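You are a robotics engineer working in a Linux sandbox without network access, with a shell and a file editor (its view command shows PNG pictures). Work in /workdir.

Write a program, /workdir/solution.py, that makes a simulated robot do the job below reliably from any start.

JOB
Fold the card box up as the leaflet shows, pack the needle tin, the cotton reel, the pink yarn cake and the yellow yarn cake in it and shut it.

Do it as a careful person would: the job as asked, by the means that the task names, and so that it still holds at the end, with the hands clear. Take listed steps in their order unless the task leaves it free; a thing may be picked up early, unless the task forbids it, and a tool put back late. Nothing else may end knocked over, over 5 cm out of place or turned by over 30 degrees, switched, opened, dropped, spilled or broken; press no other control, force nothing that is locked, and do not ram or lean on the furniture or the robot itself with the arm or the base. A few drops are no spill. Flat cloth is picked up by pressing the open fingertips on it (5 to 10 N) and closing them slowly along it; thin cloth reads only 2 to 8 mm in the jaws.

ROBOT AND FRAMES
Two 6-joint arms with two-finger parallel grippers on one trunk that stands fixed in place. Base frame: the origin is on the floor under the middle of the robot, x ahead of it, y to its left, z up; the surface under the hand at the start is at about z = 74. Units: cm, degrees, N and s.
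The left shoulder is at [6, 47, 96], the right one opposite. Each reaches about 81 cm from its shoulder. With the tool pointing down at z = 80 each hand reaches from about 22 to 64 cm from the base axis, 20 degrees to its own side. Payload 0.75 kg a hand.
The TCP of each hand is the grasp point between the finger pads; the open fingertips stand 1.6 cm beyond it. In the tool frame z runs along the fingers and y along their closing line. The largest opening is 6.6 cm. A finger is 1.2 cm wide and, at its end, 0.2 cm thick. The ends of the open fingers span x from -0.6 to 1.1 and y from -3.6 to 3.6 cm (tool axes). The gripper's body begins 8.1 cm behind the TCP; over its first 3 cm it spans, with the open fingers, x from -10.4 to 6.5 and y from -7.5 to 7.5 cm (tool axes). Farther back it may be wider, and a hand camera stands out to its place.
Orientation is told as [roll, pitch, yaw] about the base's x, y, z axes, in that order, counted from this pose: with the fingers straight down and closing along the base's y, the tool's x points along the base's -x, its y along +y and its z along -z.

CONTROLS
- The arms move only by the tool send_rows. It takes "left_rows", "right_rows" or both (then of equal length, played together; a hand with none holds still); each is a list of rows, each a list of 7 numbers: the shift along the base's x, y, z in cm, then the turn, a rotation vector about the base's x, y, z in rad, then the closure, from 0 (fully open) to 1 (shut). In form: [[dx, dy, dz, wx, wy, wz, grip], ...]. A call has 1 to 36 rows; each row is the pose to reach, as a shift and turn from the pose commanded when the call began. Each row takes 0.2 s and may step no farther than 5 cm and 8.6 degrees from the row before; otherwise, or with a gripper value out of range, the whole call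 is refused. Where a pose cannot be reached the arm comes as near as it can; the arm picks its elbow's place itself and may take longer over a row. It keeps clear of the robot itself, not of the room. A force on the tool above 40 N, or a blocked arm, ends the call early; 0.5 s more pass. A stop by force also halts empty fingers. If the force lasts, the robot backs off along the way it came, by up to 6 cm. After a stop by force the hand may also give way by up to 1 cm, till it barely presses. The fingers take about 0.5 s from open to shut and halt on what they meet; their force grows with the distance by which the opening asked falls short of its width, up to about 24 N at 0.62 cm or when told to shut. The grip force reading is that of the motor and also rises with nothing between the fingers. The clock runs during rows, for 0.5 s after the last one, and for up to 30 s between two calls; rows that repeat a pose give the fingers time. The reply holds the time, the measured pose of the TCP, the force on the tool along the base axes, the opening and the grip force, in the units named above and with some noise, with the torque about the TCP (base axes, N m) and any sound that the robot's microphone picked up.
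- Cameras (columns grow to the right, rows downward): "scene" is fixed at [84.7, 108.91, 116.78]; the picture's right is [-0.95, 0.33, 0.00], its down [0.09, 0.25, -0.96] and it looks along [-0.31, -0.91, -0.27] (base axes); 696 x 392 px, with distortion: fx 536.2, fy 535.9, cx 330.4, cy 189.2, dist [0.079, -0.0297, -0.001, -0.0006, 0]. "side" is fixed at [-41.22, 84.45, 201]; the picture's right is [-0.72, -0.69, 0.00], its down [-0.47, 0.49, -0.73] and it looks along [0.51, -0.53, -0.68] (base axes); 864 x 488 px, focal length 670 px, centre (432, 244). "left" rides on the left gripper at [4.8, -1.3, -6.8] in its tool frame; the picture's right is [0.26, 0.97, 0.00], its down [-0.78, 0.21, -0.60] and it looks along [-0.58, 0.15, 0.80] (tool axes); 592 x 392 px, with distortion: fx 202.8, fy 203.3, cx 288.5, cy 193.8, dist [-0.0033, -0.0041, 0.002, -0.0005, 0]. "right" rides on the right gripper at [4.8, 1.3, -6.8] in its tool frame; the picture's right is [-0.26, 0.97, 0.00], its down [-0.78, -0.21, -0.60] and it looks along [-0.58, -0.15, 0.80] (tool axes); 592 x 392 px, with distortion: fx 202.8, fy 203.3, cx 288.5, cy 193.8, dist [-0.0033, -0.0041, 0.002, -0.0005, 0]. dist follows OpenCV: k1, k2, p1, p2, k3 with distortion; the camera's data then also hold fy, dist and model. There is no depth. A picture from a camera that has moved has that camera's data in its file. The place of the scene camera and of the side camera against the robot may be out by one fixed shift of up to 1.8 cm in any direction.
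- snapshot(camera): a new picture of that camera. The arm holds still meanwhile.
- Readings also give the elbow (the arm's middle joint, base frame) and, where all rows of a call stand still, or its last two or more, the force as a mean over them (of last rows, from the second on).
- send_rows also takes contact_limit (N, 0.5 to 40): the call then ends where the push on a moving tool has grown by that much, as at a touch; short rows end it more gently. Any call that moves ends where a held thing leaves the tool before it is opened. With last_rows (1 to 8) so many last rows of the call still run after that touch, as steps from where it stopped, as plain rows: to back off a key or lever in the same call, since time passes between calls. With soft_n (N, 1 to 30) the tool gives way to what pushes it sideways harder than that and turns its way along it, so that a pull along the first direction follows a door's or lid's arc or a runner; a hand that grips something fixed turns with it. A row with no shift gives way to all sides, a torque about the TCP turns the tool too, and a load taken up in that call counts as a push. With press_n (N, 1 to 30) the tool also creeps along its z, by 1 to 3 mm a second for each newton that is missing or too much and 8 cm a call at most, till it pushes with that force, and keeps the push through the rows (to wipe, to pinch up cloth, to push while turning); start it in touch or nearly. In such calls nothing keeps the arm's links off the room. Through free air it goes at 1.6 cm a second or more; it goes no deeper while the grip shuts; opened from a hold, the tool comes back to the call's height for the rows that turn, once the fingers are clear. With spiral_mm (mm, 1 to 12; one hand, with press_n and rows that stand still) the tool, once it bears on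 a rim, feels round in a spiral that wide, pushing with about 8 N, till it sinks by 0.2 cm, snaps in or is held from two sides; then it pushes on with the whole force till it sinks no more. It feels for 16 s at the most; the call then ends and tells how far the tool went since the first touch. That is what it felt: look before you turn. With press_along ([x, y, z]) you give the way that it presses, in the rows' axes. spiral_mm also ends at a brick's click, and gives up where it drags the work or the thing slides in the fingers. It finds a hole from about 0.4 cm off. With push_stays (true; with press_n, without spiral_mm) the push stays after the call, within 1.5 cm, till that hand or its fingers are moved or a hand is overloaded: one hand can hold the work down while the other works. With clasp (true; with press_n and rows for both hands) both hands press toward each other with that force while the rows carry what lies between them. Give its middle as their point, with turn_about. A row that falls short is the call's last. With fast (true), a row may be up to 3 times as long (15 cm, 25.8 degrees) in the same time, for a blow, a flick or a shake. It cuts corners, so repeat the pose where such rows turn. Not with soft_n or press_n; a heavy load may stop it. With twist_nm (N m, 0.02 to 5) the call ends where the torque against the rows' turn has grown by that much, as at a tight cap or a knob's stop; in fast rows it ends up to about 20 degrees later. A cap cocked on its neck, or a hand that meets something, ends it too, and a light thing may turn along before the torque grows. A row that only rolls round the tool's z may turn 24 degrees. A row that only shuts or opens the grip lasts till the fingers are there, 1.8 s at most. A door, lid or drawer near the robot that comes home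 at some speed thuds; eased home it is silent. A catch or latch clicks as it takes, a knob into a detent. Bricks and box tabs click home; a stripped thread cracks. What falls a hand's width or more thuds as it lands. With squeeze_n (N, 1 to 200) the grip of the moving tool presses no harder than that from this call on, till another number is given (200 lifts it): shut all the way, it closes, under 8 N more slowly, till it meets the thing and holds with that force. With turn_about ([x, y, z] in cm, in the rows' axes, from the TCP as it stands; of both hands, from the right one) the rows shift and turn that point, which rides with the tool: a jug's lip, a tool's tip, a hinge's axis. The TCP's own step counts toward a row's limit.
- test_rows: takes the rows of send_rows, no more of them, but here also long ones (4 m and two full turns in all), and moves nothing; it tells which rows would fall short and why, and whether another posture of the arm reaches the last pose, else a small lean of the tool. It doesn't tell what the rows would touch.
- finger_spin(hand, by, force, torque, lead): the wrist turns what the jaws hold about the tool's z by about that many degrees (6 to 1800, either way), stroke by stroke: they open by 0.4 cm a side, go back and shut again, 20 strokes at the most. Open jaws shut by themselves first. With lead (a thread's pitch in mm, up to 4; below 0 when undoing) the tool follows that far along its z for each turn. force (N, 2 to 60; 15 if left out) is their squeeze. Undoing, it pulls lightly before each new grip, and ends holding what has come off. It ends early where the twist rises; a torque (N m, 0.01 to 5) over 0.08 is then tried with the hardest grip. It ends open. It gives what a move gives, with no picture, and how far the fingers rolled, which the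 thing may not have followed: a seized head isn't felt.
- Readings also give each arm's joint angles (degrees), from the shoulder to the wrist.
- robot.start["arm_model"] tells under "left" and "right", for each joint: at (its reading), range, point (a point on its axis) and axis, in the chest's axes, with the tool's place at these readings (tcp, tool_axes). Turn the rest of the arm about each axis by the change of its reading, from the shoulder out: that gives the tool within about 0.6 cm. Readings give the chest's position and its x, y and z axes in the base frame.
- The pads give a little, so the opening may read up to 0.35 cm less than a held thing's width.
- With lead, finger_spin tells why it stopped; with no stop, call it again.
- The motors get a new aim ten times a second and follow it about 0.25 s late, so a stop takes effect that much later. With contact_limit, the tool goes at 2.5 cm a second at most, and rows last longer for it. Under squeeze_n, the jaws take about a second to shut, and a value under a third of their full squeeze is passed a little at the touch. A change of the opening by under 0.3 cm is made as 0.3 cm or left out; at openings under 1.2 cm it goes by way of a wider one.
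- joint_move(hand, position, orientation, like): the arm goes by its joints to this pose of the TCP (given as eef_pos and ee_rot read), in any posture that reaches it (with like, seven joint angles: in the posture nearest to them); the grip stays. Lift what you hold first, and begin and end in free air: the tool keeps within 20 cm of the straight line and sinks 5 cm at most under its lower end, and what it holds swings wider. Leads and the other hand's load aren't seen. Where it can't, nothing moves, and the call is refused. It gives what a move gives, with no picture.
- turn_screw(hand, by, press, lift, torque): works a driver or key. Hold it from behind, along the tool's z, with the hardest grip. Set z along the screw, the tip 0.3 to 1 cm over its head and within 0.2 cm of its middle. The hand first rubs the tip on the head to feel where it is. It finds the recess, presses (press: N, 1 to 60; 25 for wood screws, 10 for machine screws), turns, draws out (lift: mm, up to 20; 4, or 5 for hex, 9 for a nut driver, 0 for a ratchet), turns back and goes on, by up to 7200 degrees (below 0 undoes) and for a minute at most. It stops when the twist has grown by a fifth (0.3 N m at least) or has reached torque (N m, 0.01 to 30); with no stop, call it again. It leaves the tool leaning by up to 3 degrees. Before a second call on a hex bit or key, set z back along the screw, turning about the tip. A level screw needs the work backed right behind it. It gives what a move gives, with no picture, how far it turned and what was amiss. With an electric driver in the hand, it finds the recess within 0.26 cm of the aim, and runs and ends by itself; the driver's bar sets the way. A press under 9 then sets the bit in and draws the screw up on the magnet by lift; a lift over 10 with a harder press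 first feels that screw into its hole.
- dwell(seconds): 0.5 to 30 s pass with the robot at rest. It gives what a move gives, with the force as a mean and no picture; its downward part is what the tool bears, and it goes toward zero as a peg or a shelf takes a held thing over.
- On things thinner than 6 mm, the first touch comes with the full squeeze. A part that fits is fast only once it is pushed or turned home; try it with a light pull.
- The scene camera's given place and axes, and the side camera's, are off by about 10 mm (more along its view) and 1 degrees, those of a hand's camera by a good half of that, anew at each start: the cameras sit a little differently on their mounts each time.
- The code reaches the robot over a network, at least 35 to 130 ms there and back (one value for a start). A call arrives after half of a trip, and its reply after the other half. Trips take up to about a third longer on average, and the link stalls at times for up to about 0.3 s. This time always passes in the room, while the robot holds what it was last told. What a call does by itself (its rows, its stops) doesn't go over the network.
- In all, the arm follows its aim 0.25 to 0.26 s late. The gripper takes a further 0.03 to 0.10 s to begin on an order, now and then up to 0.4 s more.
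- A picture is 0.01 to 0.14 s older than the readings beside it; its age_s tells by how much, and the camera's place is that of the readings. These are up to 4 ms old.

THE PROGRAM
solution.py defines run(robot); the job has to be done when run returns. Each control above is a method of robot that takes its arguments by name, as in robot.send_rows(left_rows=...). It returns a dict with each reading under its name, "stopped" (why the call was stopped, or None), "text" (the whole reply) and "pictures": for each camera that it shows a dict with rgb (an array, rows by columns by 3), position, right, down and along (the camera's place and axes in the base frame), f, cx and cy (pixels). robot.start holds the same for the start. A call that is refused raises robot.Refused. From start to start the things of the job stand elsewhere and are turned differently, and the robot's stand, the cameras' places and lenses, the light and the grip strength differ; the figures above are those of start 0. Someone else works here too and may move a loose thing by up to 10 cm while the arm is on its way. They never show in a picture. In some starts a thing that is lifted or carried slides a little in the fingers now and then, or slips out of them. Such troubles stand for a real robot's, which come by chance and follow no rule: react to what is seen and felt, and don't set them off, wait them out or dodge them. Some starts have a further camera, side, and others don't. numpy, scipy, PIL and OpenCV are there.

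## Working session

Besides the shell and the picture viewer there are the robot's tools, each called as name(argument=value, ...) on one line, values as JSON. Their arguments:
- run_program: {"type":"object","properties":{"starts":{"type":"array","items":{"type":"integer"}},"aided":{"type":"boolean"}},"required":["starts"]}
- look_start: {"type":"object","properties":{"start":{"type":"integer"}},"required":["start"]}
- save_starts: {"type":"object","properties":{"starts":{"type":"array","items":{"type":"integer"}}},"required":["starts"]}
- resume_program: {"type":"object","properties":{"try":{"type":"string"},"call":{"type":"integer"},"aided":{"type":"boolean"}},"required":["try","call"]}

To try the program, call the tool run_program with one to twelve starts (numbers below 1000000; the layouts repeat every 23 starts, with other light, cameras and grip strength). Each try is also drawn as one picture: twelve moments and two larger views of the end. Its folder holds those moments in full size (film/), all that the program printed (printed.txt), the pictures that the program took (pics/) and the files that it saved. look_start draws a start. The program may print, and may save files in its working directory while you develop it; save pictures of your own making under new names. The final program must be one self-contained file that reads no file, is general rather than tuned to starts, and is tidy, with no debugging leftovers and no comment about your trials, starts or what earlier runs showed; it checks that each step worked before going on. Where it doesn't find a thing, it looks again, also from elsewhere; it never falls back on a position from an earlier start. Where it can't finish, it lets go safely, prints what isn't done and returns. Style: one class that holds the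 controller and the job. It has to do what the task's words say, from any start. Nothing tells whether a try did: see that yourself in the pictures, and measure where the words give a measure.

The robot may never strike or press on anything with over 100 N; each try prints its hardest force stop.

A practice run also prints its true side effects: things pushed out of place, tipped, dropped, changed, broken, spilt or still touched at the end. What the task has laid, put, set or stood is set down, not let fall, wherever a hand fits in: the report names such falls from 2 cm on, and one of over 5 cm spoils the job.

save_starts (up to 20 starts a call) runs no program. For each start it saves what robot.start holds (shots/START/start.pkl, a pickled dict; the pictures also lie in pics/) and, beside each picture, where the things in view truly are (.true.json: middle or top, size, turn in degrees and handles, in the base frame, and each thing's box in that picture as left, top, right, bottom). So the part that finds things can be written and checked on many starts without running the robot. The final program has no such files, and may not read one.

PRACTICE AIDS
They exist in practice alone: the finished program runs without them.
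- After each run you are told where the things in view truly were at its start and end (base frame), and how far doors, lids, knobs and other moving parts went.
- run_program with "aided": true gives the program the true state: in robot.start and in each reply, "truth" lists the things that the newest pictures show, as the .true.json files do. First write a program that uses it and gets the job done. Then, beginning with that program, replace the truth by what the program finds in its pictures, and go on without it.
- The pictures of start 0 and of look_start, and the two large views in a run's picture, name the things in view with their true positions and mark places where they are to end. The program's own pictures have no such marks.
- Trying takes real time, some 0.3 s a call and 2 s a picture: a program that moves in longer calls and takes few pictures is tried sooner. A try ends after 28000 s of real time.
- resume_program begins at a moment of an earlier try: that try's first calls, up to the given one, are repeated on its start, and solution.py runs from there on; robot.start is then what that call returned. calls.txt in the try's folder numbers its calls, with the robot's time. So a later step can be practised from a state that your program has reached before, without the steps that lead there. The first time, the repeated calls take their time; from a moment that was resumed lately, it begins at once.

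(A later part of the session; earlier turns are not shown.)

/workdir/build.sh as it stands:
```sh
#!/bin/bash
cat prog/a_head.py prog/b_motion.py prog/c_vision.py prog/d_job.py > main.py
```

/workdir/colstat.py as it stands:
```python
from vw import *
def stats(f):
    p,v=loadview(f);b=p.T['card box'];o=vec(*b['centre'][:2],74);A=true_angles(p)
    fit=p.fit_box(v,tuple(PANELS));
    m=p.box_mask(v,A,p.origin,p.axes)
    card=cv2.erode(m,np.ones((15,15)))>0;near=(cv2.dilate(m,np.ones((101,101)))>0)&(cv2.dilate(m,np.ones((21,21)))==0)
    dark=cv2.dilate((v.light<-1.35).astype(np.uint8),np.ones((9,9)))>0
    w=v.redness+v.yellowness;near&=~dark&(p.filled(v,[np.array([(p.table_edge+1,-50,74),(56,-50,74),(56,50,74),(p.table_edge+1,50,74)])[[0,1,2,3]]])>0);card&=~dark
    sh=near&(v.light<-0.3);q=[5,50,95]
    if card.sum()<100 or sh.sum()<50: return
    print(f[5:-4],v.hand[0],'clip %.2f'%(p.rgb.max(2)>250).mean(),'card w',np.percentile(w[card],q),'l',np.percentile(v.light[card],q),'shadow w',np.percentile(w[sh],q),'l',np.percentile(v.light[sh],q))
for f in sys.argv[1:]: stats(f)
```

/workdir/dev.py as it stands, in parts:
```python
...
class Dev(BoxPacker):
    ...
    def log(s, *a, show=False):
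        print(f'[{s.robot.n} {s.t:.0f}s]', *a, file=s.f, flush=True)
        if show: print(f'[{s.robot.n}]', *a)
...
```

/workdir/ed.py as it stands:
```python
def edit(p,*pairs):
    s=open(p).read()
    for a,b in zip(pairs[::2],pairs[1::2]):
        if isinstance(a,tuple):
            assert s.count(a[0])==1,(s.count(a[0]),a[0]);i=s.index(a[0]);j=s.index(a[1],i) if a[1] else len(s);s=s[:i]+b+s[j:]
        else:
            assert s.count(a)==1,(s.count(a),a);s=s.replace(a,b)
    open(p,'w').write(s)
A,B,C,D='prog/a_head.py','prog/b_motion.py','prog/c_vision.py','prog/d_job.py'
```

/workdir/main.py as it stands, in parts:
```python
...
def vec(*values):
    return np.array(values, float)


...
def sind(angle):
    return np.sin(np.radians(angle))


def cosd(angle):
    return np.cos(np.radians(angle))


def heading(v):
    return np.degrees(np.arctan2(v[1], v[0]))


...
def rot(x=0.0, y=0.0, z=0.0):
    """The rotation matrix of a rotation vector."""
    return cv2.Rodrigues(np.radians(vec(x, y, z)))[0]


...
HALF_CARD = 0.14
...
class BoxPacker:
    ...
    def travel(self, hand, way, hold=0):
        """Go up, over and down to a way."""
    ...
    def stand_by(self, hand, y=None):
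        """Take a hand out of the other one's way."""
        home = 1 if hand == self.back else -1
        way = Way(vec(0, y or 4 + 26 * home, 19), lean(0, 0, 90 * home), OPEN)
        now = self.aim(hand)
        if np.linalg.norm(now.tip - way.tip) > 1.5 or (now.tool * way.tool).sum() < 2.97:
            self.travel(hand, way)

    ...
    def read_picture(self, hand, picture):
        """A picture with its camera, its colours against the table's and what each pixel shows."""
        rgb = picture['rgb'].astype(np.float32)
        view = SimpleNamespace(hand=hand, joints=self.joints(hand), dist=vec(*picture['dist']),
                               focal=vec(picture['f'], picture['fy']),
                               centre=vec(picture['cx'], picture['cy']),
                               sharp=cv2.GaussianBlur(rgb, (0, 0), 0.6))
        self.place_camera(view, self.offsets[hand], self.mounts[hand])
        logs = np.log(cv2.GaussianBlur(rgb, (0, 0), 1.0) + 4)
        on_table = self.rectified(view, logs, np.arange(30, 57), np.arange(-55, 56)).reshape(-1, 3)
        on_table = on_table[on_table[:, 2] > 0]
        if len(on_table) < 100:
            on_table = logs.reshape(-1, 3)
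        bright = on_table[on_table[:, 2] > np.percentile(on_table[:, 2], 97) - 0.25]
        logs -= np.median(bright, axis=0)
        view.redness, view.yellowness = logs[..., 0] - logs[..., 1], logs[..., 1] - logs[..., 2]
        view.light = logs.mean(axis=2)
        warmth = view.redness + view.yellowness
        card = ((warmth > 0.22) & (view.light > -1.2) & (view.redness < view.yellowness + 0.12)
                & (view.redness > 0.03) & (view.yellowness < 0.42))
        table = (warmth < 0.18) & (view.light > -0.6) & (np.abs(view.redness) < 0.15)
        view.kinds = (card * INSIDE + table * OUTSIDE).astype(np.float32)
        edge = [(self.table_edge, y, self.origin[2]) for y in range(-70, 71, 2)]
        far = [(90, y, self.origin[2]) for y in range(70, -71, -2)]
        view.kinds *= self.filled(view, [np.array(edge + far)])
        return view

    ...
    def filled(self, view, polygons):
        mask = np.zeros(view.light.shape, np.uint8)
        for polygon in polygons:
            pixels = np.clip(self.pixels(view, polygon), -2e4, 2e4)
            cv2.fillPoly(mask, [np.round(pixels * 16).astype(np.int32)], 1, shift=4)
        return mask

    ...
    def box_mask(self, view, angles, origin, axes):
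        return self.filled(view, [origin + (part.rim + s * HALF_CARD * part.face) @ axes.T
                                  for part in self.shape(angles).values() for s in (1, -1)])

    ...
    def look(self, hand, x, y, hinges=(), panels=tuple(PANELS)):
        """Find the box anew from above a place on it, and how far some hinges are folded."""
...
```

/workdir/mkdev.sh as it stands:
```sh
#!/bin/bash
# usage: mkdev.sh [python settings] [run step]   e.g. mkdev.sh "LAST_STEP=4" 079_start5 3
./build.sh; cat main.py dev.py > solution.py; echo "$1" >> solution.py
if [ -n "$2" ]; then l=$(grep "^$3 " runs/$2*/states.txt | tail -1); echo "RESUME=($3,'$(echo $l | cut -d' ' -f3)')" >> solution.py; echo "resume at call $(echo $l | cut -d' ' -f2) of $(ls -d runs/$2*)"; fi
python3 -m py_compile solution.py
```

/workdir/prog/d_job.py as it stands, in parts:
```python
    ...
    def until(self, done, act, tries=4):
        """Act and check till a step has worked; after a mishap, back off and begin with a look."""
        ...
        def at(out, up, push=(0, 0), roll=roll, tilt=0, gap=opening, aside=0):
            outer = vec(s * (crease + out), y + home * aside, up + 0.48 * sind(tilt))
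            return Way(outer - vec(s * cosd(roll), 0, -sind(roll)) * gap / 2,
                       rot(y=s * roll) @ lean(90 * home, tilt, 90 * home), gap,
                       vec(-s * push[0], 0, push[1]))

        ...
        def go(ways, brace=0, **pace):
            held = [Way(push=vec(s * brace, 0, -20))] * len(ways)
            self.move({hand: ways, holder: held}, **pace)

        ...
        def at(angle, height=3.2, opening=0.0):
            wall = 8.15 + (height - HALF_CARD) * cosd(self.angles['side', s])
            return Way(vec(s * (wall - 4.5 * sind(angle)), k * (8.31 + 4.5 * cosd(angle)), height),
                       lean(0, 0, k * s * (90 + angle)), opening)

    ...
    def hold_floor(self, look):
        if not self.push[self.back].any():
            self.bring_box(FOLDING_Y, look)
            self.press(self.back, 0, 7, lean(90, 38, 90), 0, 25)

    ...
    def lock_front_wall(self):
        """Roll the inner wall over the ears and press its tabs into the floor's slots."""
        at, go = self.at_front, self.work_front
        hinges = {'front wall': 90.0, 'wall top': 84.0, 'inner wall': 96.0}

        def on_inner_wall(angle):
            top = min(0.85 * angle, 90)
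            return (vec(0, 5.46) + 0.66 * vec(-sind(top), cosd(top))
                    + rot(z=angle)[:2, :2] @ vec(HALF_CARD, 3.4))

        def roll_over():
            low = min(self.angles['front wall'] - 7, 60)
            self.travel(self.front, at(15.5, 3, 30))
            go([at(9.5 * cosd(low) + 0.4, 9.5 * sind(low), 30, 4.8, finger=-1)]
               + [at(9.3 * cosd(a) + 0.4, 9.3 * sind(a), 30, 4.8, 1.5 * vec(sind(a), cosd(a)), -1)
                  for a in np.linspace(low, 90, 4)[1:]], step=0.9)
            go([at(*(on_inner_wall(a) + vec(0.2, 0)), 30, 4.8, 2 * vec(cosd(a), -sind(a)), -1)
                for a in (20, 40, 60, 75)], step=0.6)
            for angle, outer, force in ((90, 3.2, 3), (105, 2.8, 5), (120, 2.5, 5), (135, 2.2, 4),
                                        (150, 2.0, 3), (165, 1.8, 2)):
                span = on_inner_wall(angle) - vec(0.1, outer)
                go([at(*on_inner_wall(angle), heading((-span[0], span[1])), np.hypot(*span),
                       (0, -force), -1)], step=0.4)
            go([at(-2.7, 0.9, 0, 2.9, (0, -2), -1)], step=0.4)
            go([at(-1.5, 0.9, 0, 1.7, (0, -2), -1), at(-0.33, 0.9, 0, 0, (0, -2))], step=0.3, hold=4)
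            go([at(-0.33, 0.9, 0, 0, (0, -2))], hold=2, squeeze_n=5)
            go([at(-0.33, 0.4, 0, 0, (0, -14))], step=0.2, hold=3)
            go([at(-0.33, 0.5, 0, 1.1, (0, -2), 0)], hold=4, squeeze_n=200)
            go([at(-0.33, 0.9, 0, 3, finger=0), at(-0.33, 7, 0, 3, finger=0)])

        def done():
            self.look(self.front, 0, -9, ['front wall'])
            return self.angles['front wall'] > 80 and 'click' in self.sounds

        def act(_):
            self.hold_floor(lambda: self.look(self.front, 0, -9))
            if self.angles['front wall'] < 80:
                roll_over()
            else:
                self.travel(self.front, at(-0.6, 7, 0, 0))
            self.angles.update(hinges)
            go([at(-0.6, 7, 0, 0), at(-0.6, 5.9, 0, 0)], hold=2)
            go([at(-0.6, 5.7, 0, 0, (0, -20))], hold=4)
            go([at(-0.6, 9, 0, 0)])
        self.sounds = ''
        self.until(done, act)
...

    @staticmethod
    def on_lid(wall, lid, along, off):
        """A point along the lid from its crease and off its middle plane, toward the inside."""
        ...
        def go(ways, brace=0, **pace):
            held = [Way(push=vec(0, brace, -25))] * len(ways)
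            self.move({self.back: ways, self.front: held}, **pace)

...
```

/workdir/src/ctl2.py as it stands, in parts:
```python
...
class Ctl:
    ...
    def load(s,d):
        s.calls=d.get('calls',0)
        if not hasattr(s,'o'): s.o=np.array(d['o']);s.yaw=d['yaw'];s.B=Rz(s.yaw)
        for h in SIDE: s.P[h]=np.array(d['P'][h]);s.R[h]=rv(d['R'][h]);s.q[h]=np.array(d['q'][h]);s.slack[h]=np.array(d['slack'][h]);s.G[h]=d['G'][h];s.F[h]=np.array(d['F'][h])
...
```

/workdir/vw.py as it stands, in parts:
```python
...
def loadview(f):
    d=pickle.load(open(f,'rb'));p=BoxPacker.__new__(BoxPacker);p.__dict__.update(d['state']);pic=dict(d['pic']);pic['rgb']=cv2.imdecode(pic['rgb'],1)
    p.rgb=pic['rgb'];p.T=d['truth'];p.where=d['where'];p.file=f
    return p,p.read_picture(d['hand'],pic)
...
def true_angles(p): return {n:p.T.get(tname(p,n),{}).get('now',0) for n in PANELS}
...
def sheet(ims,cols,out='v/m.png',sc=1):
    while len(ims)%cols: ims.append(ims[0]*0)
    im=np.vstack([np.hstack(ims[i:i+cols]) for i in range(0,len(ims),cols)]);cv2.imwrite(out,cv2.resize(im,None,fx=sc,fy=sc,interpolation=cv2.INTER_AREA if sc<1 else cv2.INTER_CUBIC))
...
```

View /workdir/v/m.png

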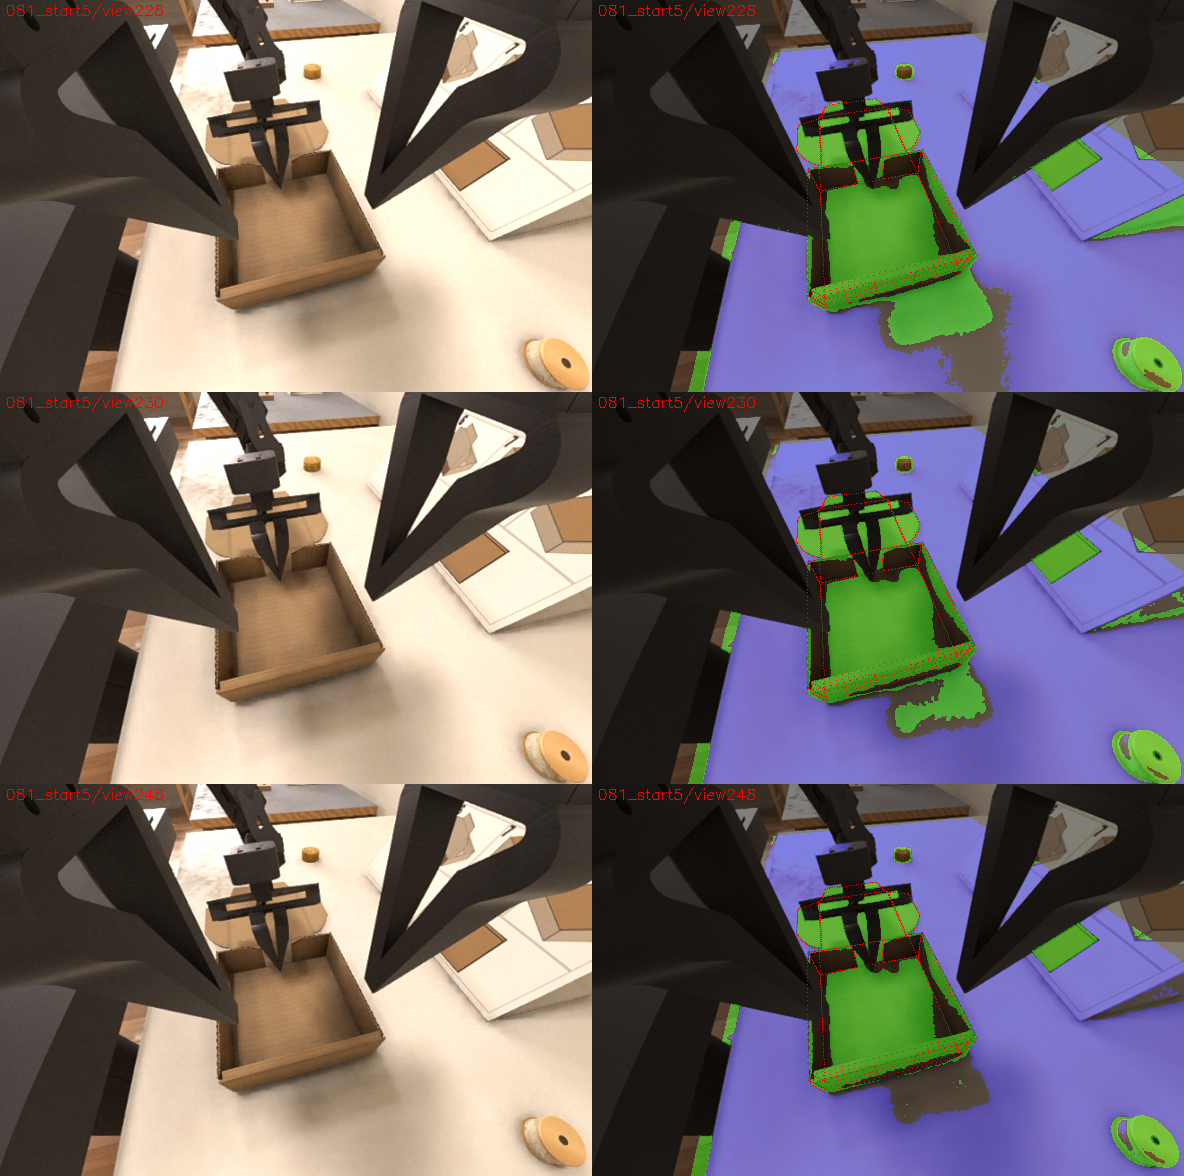

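```bash
cd /workdir && python3 - <<'E'
from ed import *
edit(C, ("        on_table = on_table[on_table[:, 2] > 0]\n","        view.redness"),
"""        on_table = on_table[(on_table[:, 2] > 0) & (on_table.max(axis=1) < np.log(250))]
        if len(on_table) < 100:
            on_table = logs.reshape(-1, 3)
        bright = on_table[on_table[:, 2] > np.percentile(on_table[:, 2], 97) - 0.25]
        logs -= np.median(bright, axis=0)
""")
E
./build.sh; python3 colstat.py runs/081_start5/view{087,110,132,170,208,228,230,248}.pkl runs/081_start0/view{1,2}[0-4][0-4].pkl runs/081_start6/view{1,2,3}[0-4][0-3].pkl; ls shots | wc -l; ls shots/0 shots/0/pics; cat t_start.py
```

```text
081_start5/view087 r clip 0.14 card w [0.11 0.34 0.39] l [-0.97 -0.32 -0.25] shadow w [0.03 0.08 0.87] l [-1.31 -0.95 -0.38]
081_start5/view110 r clip 0.03 card w [0.34 0.38 0.43] l [-0.74 -0.45 -0.36] shadow w [0.06 0.07 0.71] l [-1.07 -0.32 -0.3 ]
081_start5/view132 r clip 0.09 card w [0.33 0.39 0.45] l [-0.92 -0.58 -0.32] shadow w [0.01 0.08 0.91] l [-1.31 -1.15 -0.37]
081_start5/view170 l clip 0.00 card w [0.34 0.38 0.42] l [-0.81 -0.49 -0.3 ] shadow w [-0.52  0.01  0.06] l [-1.16 -0.71 -0.31]
081_start5/view208 r clip 0.12 card w [0.35 0.4  0.44] l [-1.09 -0.56 -0.25] shadow w [0.02 0.09 0.98] l [-1.31 -1.25 -0.33]
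081_start5/view228 r clip 0.26 card w [0.3  0.38 0.55] l [-1.12 -0.5  -0.2 ] shadow w [0.04 0.08 0.13] l [-1.31 -1.03 -0.32]
081_start5/view230 r clip 0.21 card w [0.32 0.38 0.54] l [-1.15 -0.54 -0.25] shadow w [0.04 0.11 0.13] l [-1.28 -0.45 -0.31]
081_start5/view248 r clip 0.16 card w [0.33 0.39 0.55] l [-1.18 -0.6  -0.31] shadow w [0.05 0.11 0.14] l [-1.27 -0.47 -0.32]
081_start0/view102 r clip 0.00 card w [0.39 0.44 0.5 ] l [-0.94 -0.65 -0.4 ] shadow w [0.07 0.08 0.09] l [-0.36 -0.34 -0.31]
081_start0/view122 r clip 0.00 card w [0.38 0.44 0.5 ] l [-1.   -0.72 -0.4 ] shadow w [0.07 0.08 0.09] l [-0.37 -0.34 -0.3 ]
081_start0/view124 r clip 0.04 card w [0.35 0.42 0.46] l [-0.93 -0.66 -0.32] shadow w [0.05 0.05 0.06] l [-0.31 -0.3  -0.3 ]
081_start0/view134 r clip 0.00 card w [0.41 0.47 0.51] l [-0.99 -0.77 -0.54] shadow w [0.09 0.1  0.1 ] l [-0.38 -0.35 -0.31]
081_start0/view144 r clip 0.00 card w [0.42 0.46 0.52] l [-0.96 -0.65 -0.48] shadow w [0.1  0.11 0.12] l [-0.4  -0.35 -0.31]
081_start0/view212 l clip 0.16 card w [0.32 0.36 0.51] l [-0.81 -0.4  -0.22] shadow w [-0.03  0.21  0.28] l [-0.56 -0.41 -0.3 ]
081_start0/view221 r clip 0.00 card w [0.36 0.39 0.44] l [-0.92 -0.47 -0.31] shadow w [0.06 0.08 0.18] l [-1.22 -0.38 -0.31]
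081_start0/view231 r clip 0.08 card w [0.35 0.39 0.52] l [-1.12 -0.57 -0.31] shadow w [0.06 0.15 0.18] l [-0.84 -0.6  -0.34]
081_start0/view233 r clip 0.00 card w [0.41 0.46 0.57] l [-1.11 -0.66 -0.43] shadow w [0.09 0.2  0.24] l [-0.97 -0.7  -0.35]
081_start6/view101 l clip 0.19 card w [0.2  0.34 0.38] l [-0.78 -0.3  -0.24] shadow w [0.   0.03 0.17] l [-1.26 -1.09 -0.38]
081_start6/view103 l clip 0.24 card w [0.32 0.36 0.4 ] l [-0.58 -0.4  -0.25] shadow w [-0.01  0.03  0.17] l [-1.1  -1.01 -0.35]
081_start6/view123 l clip 0.14 card w [0.33 0.37 0.41] l [-0.77 -0.47 -0.31] shadow w [-0.01  0.04  0.21] l [-1.26 -0.97 -0.36]
081_start6/view220 l clip 0.09 card w [0.34 0.38 0.47] l [-1.14 -0.63 -0.38] shadow w [-0.04  0.03  0.07] l [-1.28 -1.09 -0.37]
081_start6/view301 r clip 0.00 card w [0.02 0.41 0.48] l [-1.1  -0.69 -0.11] shadow w [0.06 0.23 0.48] l [-0.9  -0.65 -0.31]
081_start6/view312 r clip 0.00 card w [0.02 0.42 0.48] l [-1.1  -0.63 -0.08] shadow w [0.07 0.29 0.52] l [-1.24 -0.58 -0.32]
081_start6/view330 l clip 0.00 card w [0.35 0.38 0.47] l [-1.02 -0.54 -0.37] shadow w [0.01 0.04 0.07] l [-1.17 -1.1  -0.52]
081_start6/view340 l clip 0.01 card w [0.35 0.38 0.47] l [-1.07 -0.55 -0.37] shadow w [0.01 0.04 0.07] l [-1.17 -1.08 -0.33]
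23
shots/0:
pics
start.pkl

shots/0/pics:
000_left.json
000_left.png
000_left.true.json
000_right.json
000_right.png
000_right.true.json
000_scene.json
000_scene.png
000_scene.true.json
000_side.json
000_side.png
000_side.true.json
import pickle,time,sys
from main import *
from lay import load
np.set_printoptions(precision=2,suppress=True,linewidth=200)
for n in range(23):
    d=pickle.load(open(f'shots/{n}/start.pkl','rb'));T=load(n);b=T['card box']
    p=BoxPacker(SimpleNamespace(start=d));t=time.time()
    views=[p.read_picture(h,d['pictures'][h]) for h in HANDS]
    s=''
    for v in views:
        e,m=p.fit_fingers(v);s+=f' {(abs(m(e))<1).sum()}/{np.median(abs(m(e))):.2f}'
    p.find_blank(views)
    yaw=heading(p.axes[:,1])-90
    fits=[p.fit_box(v,PANELS,floating=True) for v in views]
    s+=f' box {p.origin[:2]-b["centre"][:2]} {wrapped(yaw-b["yaw"]):.1f} '+' '.join(f'{f.share:.2f}/{len(f.points)}' for f in fits)
    for k in THINGS:
        r=sorted([x for v in views for x in p.find_thing(v,k)],key=lambda x:x[1])
        s+=' | '+' '.join(f'{np.linalg.norm(x[0][:2]-T[k]["centre"][:2]):.1f}({x[1]:.1f})' for x in r)
    print(n,s,f'{time.time()-t:.1f}s')
```

```bash
cd /workdir && cat > colsc.py <<'E'
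from vw import *
import glob
def pts(f):
    p,v=loadview(f);A=true_angles(p)
    if 'look' not in p.where: return None
    m=p.box_mask(v,A,p.origin,p.axes)
    card=cv2.erode(m,np.ones((21,21)))>0;near=(cv2.dilate(m,np.ones((121,121)))>0)&(cv2.dilate(m,np.ones((31,31)))==0)
    dark=cv2.dilate((v.light<-1.5).astype(np.uint8),np.ones((9,9)))>0
    near&=~dark&(p.filled(v,[np.array([(p.table_edge+2,-40,74),(54,-40,74),(54,40,74),(p.table_edge+2,40,74)])])>0);card&=~dark
    w=v.redness+v.yellowness
    return np.c_[v.light[card],w[card]],np.c_[v.light[near],w[near]]
ims=[]
for d in sys.argv[1:]:
  for hand in 'lr':
    H=np.zeros((2,300,400))
    for f in glob.glob(d+'/view*.pkl'):
        if pickle.load(open(f,'rb'))['hand'][0]!=hand: continue
        r=pts(f)
        if r:
            for k in (0,1): H[k]+=np.histogram2d(r[k][:,1],r[k][:,0],(300,400),((-0.15,0.6),(-1.6,0.4)))[0]
    im=np.zeros((300,400,3),np.uint8);im[...,1]=np.clip(np.log1p(H[0])*45,0,255);im[...,2]=np.clip(np.log1p(H[1])*45,0,255)
    P=lambda l,w:(int((l+1.6)*200),int((w+0.15)*400))
    cv2.line(im,P(-1.6,0.2+0.14*1.6),P(0,0.2),(255,255,255));cv2.line(im,P(-1.6,0.22),P(0.4,0.22),(255,0,0))
    im=im[::-1].copy();cv2.putText(im,d[5:]+hand,(5,15),0,0.5,(255,255,255),1);ims.append(im)
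sheet(ims,4)
E
python3 colsc.py runs/081_start0 runs/081_start5 runs/081_start6
```

```text
(no output)
```

View /workdir/v/m.png

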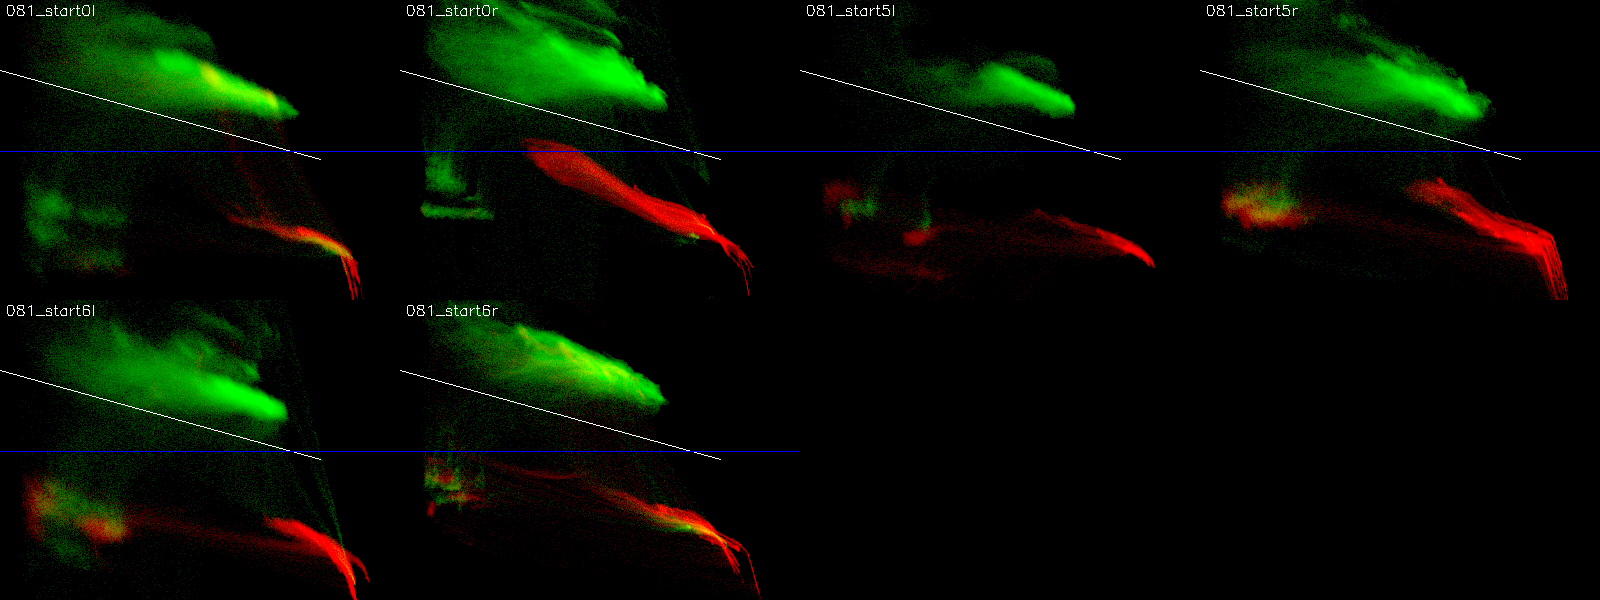

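```bash
cd /workdir && python3 - <<'E'
from ed import *
edit(C, "        warmth = view.redness + view.yellowness\n", "        warmth = view.redness + view.yellowness + 0.14 * view.light\n",
"(warmth > 0.22) & (view.light > -1.2)", "(warmth > 0.19) & (view.light > -1.3)",
"(warmth < 0.18) & (view.light > -0.6)", "(warmth < 0.15) & (view.light > -0.75)")
E
./build.sh; python3 t_start.py; python3 vw.py kt 3 runs/081_start5/view228.pkl runs/081_start5/view230.pkl runs/081_start0/view233.pkl runs/081_start0/view212.pkl runs/081_start6/view301.pkl runs/081_start6/view103.pkl
```

```text
0  78/0.07 77/0.06 box [-0.43 -0.61] -0.2 1.00/185 0.97/126 | 1.1(0.8) | 1.0(0.5) 0.9(0.7) | 0.8(0.7) |  1.4s
1  77/0.10 78/0.08 box [-0.39 -0.15] 0.2 1.00/223 0.95/96 | 0.4(0.9) | 0.2(0.4) 0.1(0.6) | 0.7(0.7) |  1.2s
2  78/0.06 77/0.08 box [ 0.56 -0.16] 2.6 1.00/156 1.00/173 |  |  | 1.4(0.5) |  1.5s
3  78/0.08 78/0.08 box [0.51 0.07] 1.3 1.00/214 0.99/179 | 1.8(0.9) 1.8(1.3) | 1.5(0.6) 1.5(1.0) | 1.2(1.1) | 0.9(1.0) 1.6s
4  77/0.06 76/0.09 box [ 0.23 -1.09] 0.5 1.00/223 1.00/159 | 1.5(0.7) | 1.5(0.5) 1.2(0.5) | 1.2(0.7) | 1.0(1.1) 1.6s
5  78/0.09 77/0.07 box [ 0.02 -0.2 ] 0.9 1.00/207 0.99/144 | 0.6(0.6) 0.6(0.9) | 0.3(0.5) 0.3(1.0) | 0.7(0.7) | 0.7(1.3) 1.3s
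6  77/0.06 77/0.05 box [-0.1   0.25] -0.4 1.00/164 0.99/215 |  |  | 0.5(0.6) |  1.4s
7  78/0.08 77/0.06 box [ 0.09 -0.19] 0.2 1.00/129 0.91/222 | 0.2(0.7) |  | 0.1(0.8) | 0.1(0.7) 1.2s
8  77/0.10 77/0.09 box [0.63 0.17] 2.5 1.00/141 0.98/109 | 1.8(0.5) |  | 1.1(0.6) | 1.8(1.3) 1.5s
9  76/0.07 77/0.09 box [-0.08 -0.11] -0.1 0.99/142 0.98/181 | 0.3(1.1) | 0.2(0.7) 0.6(1.3) | 0.1(0.6) 0.0(0.8) | 0.3(1.0) 1.2s
10  77/0.07 78/0.06 box [-0.58  0.97] 2.5 1.00/65 1.00/173 | 1.2(0.8) | 0.7(0.4) 0.9(0.9) | 2.6(0.5) | 3.1(1.2) 1.3s
11  79/0.06 78/0.07 box [ 0.89 -0.2 ] 0.9 1.00/131 0.98/136 | 1.3(0.7) | 1.2(0.5) 1.0(0.7) | 0.2(0.5) | 0.8(0.6) 0.5(1.1) 1.2s
12  78/0.06 77/0.06 box [-0.2   0.09] 1.1 0.92/147 0.99/121 | 0.3(0.8) |  |  | 0.8(1.2) 1.2s
13  77/0.06 78/0.07 box [-0.36  0.3 ] 0.6 1.00/211 1.00/168 |  |  |  | 1.3(1.2) 1.3s
14  78/0.10 76/0.07 box [ 0.11 -0.02] -0.8 0.89/159 0.99/143 | 1.1(1.0) | 0.8(0.5) 0.9(1.4) | 1.0(0.6) |  1.3s
15  78/0.07 78/0.07 box [-0.27 -0.6 ] -1.6 0.84/188 0.97/119 | 1.5(0.5) | 1.5(0.4) 1.6(1.1) | 1.2(0.7) | 1.6(1.5) 1.4s
16  78/0.05 78/0.09 box [0.23 0.05] 0.8 0.99/196 0.99/91 | 0.8(0.5) |  | 0.6(0.7) | 0.7(1.2) 1.3s
17  78/0.06 78/0.07 box [-0.45 -0.71] -1.3 0.98/193 1.00/179 | 1.5(0.8) |  | 1.3(0.7) |  1.4s
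18  78/0.06 77/0.07 box [-0.43  0.24] -0.2 1.00/171 0.96/108 | 1.0(1.0) | 1.3(0.6) 1.4(1.3) |  | 0.6(0.7) 1.2s
19  77/0.08 78/0.07 box [0.15 0.52] 1.3 0.92/216 1.00/177 | 1.0(0.7) | 1.5(0.6) 1.3(0.9) | 0.9(0.6) | 0.9(1.0) 1.4s
20  78/0.09 77/0.07 box [ 0.33 -0.42] 0.6 0.96/109 0.99/184 | 1.1(0.9) | 0.8(0.5) 1.0(0.6) | 0.4(0.6) | 0.4(1.3) 1.1s
21  77/0.06 73/0.08 box [0.5  0.64] 0.7 0.99/118 0.99/166 |  | 0.9(0.5) 0.9(0.8) | 1.9(0.6) | 0.9(0.8) 1.3s
22  78/0.08 77/0.07 box [0.14 0.06] 1.4 0.99/186 1.00/220 | 0.8(1.3) | 0.7(0.6) 0.6(0.7) | 0.7(0.9) |  1.3s
```

View /workdir/v/m.png

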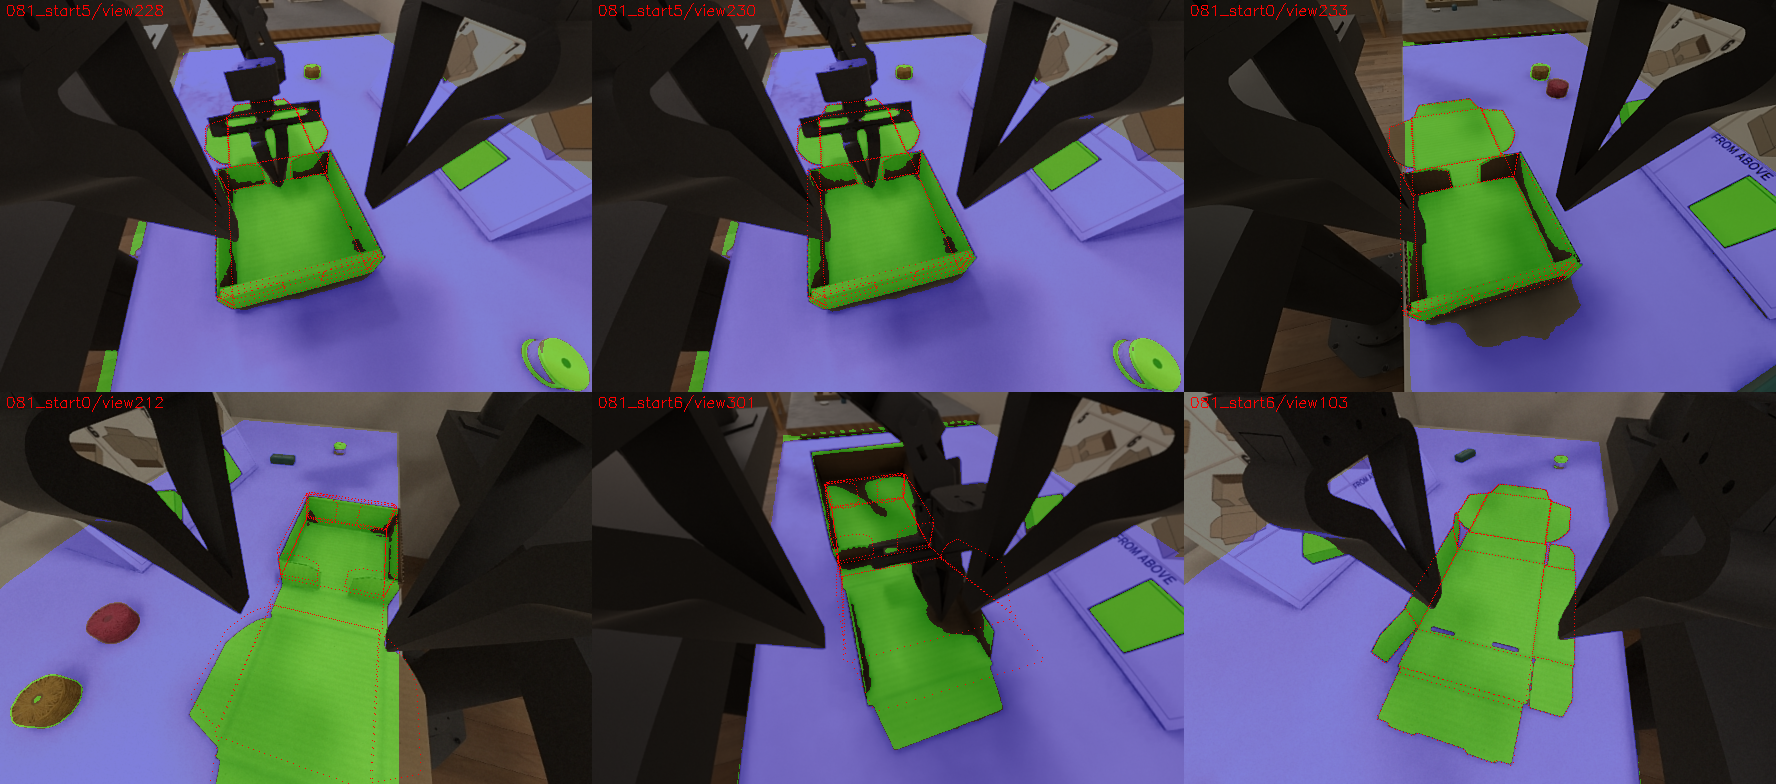

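```bash
cd /workdir && grep -h heard runs/08[0-2]*/log.txt | cut -c1-260; python3 - <<'E'
from ed import *
edit(D, ("        hinges = {'front wall': 90.0, 'wall top': 84.0, 'inner wall': 96.0}\n", "    @staticmethod\n    def on_lid"),
'''
        def on_inner_wall(angle):
            top = min(0.85 * angle, 90)
            return (vec(0, 5.46) + 0.66 * vec(-sind(top), cosd(top))
                    + rot(z=angle)[:2, :2] @ vec(HALF_CARD, 3.4))

        def astride(angle, outer, force, shift=(0, 0)):
            span = on_inner_wall(angle) - vec(0.1, outer)
            return at(*(on_inner_wall(angle) + shift), heading((-span[0], span[1])),
                      np.hypot(*span), (0, -force), -1)

        def bend_inner_wall():
            low = min(self.angles['front wall'] - 7, 60)
            self.travel(self.front, at(15.5, 3, 30))
            go([at(9.5 * cosd(low) + 0.4, 9.5 * sind(low), 30, 4.8, finger=-1)]
               + [at(9.3 * cosd(a) + 0.4, 9.3 * sind(a), 30, 4.8, 1.5 * vec(sind(a), cosd(a)), -1)
                  for a in np.linspace(low, 90, 4)[1:]], step=0.9)
            go([at(*(on_inner_wall(a) + vec(0.2, 0)), 30, 4.8, 2 * vec(cosd(a), -sind(a)), -1)
                for a in (20, 40, 60, 75)], step=0.6)

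        def done():
            self.look(self.front, 0, -9, ['front wall'])
            return self.angles['front wall'] > 78 and 'click' in self.sounds

        def act(attempt):
            self.hold_floor(lambda: self.look(self.front, 0, -9))
            if self.angles['inner wall']:
                self.travel(self.front, astride(90, 3.2, 0, (8, 0.6)))
                go([astride(90, 3.2, 0, (0, 0.6))], step=0.8)
            else:
                bend_inner_wall()
            self.angles.update({'front wall': 90.0, 'wall top': 84.0, 'inner wall': 96.0})
            for stage in ((90, 3.2, 3), (105, 2.8, 5), (120, 2.5, 5), (135, 2.2, 4), (150, 2.0, 3),
                          (165, 1.8, 2)):
                go([astride(*stage)], step=0.4)
            go([at(-2.7, 0.9, 0, 2.9, (0, -2), -1)], step=0.4)
            go([at(-1.5, 0.9, 0, 1.7, (0, -2), -1), at(-0.33, 0.9, 0, 0, (0, -2))], step=0.3, hold=4)
            go([at(-0.33, 0.9, 0, 0, (0, -2))], hold=2, squeeze_n=5 + 2 * attempt)
            go([at(-0.33, 0.4, 0, 0, (0, -14 - 2 * attempt))], step=0.2, hold=3)
            go([at(-0.33, 0.5, 0, 1.1, (0, -2), 0)], hold=4, squeeze_n=200)
            go([at(-0.33, 0.9, 0, 3, finger=0), at(-0.33, 7, 0, 3, finger=0)])
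            if 'click' in self.sounds:
                go([at(-0.6, 7, 0, 0), at(-0.6, 5.9, 0, 0)], hold=2)
                go([at(-0.6, 5.7, 0, 0, (0, -20))], hold=4)
                go([at(-0.6, 9, 0, 0)])
        self.sounds = ''
        self.until(done, act)
        self.stand_by(self.back)

''')
E
./mkdev.sh "MAX_MISHAPS=4"
```

```text
[201 428s] act:1120<until:747  L[0.2 7.  0.7] d[ 0.2 -0.   0.2] F[-3.  2. 30.] o0.0 R[-0.  -8.2  5.7] d[-0.  -0.1 -0.2] F[2. 1. 6.] o0.0 wall top=80.6 inner wall=98.5 heard: click, click  
[215 441s] act:1120<until:747  L[ 0.  -8.1  5.8] d[ 0.  -0.1 -0.1] F[-1. -3.  6.] o0.0 R[-0.1  6.8  0.6] d[ 0.1 -0.2  0.1] F[-2.  2. 27.] o0.0 wall top=80.5 inner wall=98.6 heard: click, click  
[223 444s] roll_over:1107<act:1118  L[-0.1  6.9  0.7] d[ 0.1 -0.2  0.2] F[-5.  3. 29.] o0.0 R[-0.  -8.4  0.4] d[-0. -0.  0.] F[ 0.  3. 13.] o0.91 wall top=81.4 inner wall=99.0 heard: click, click  
```

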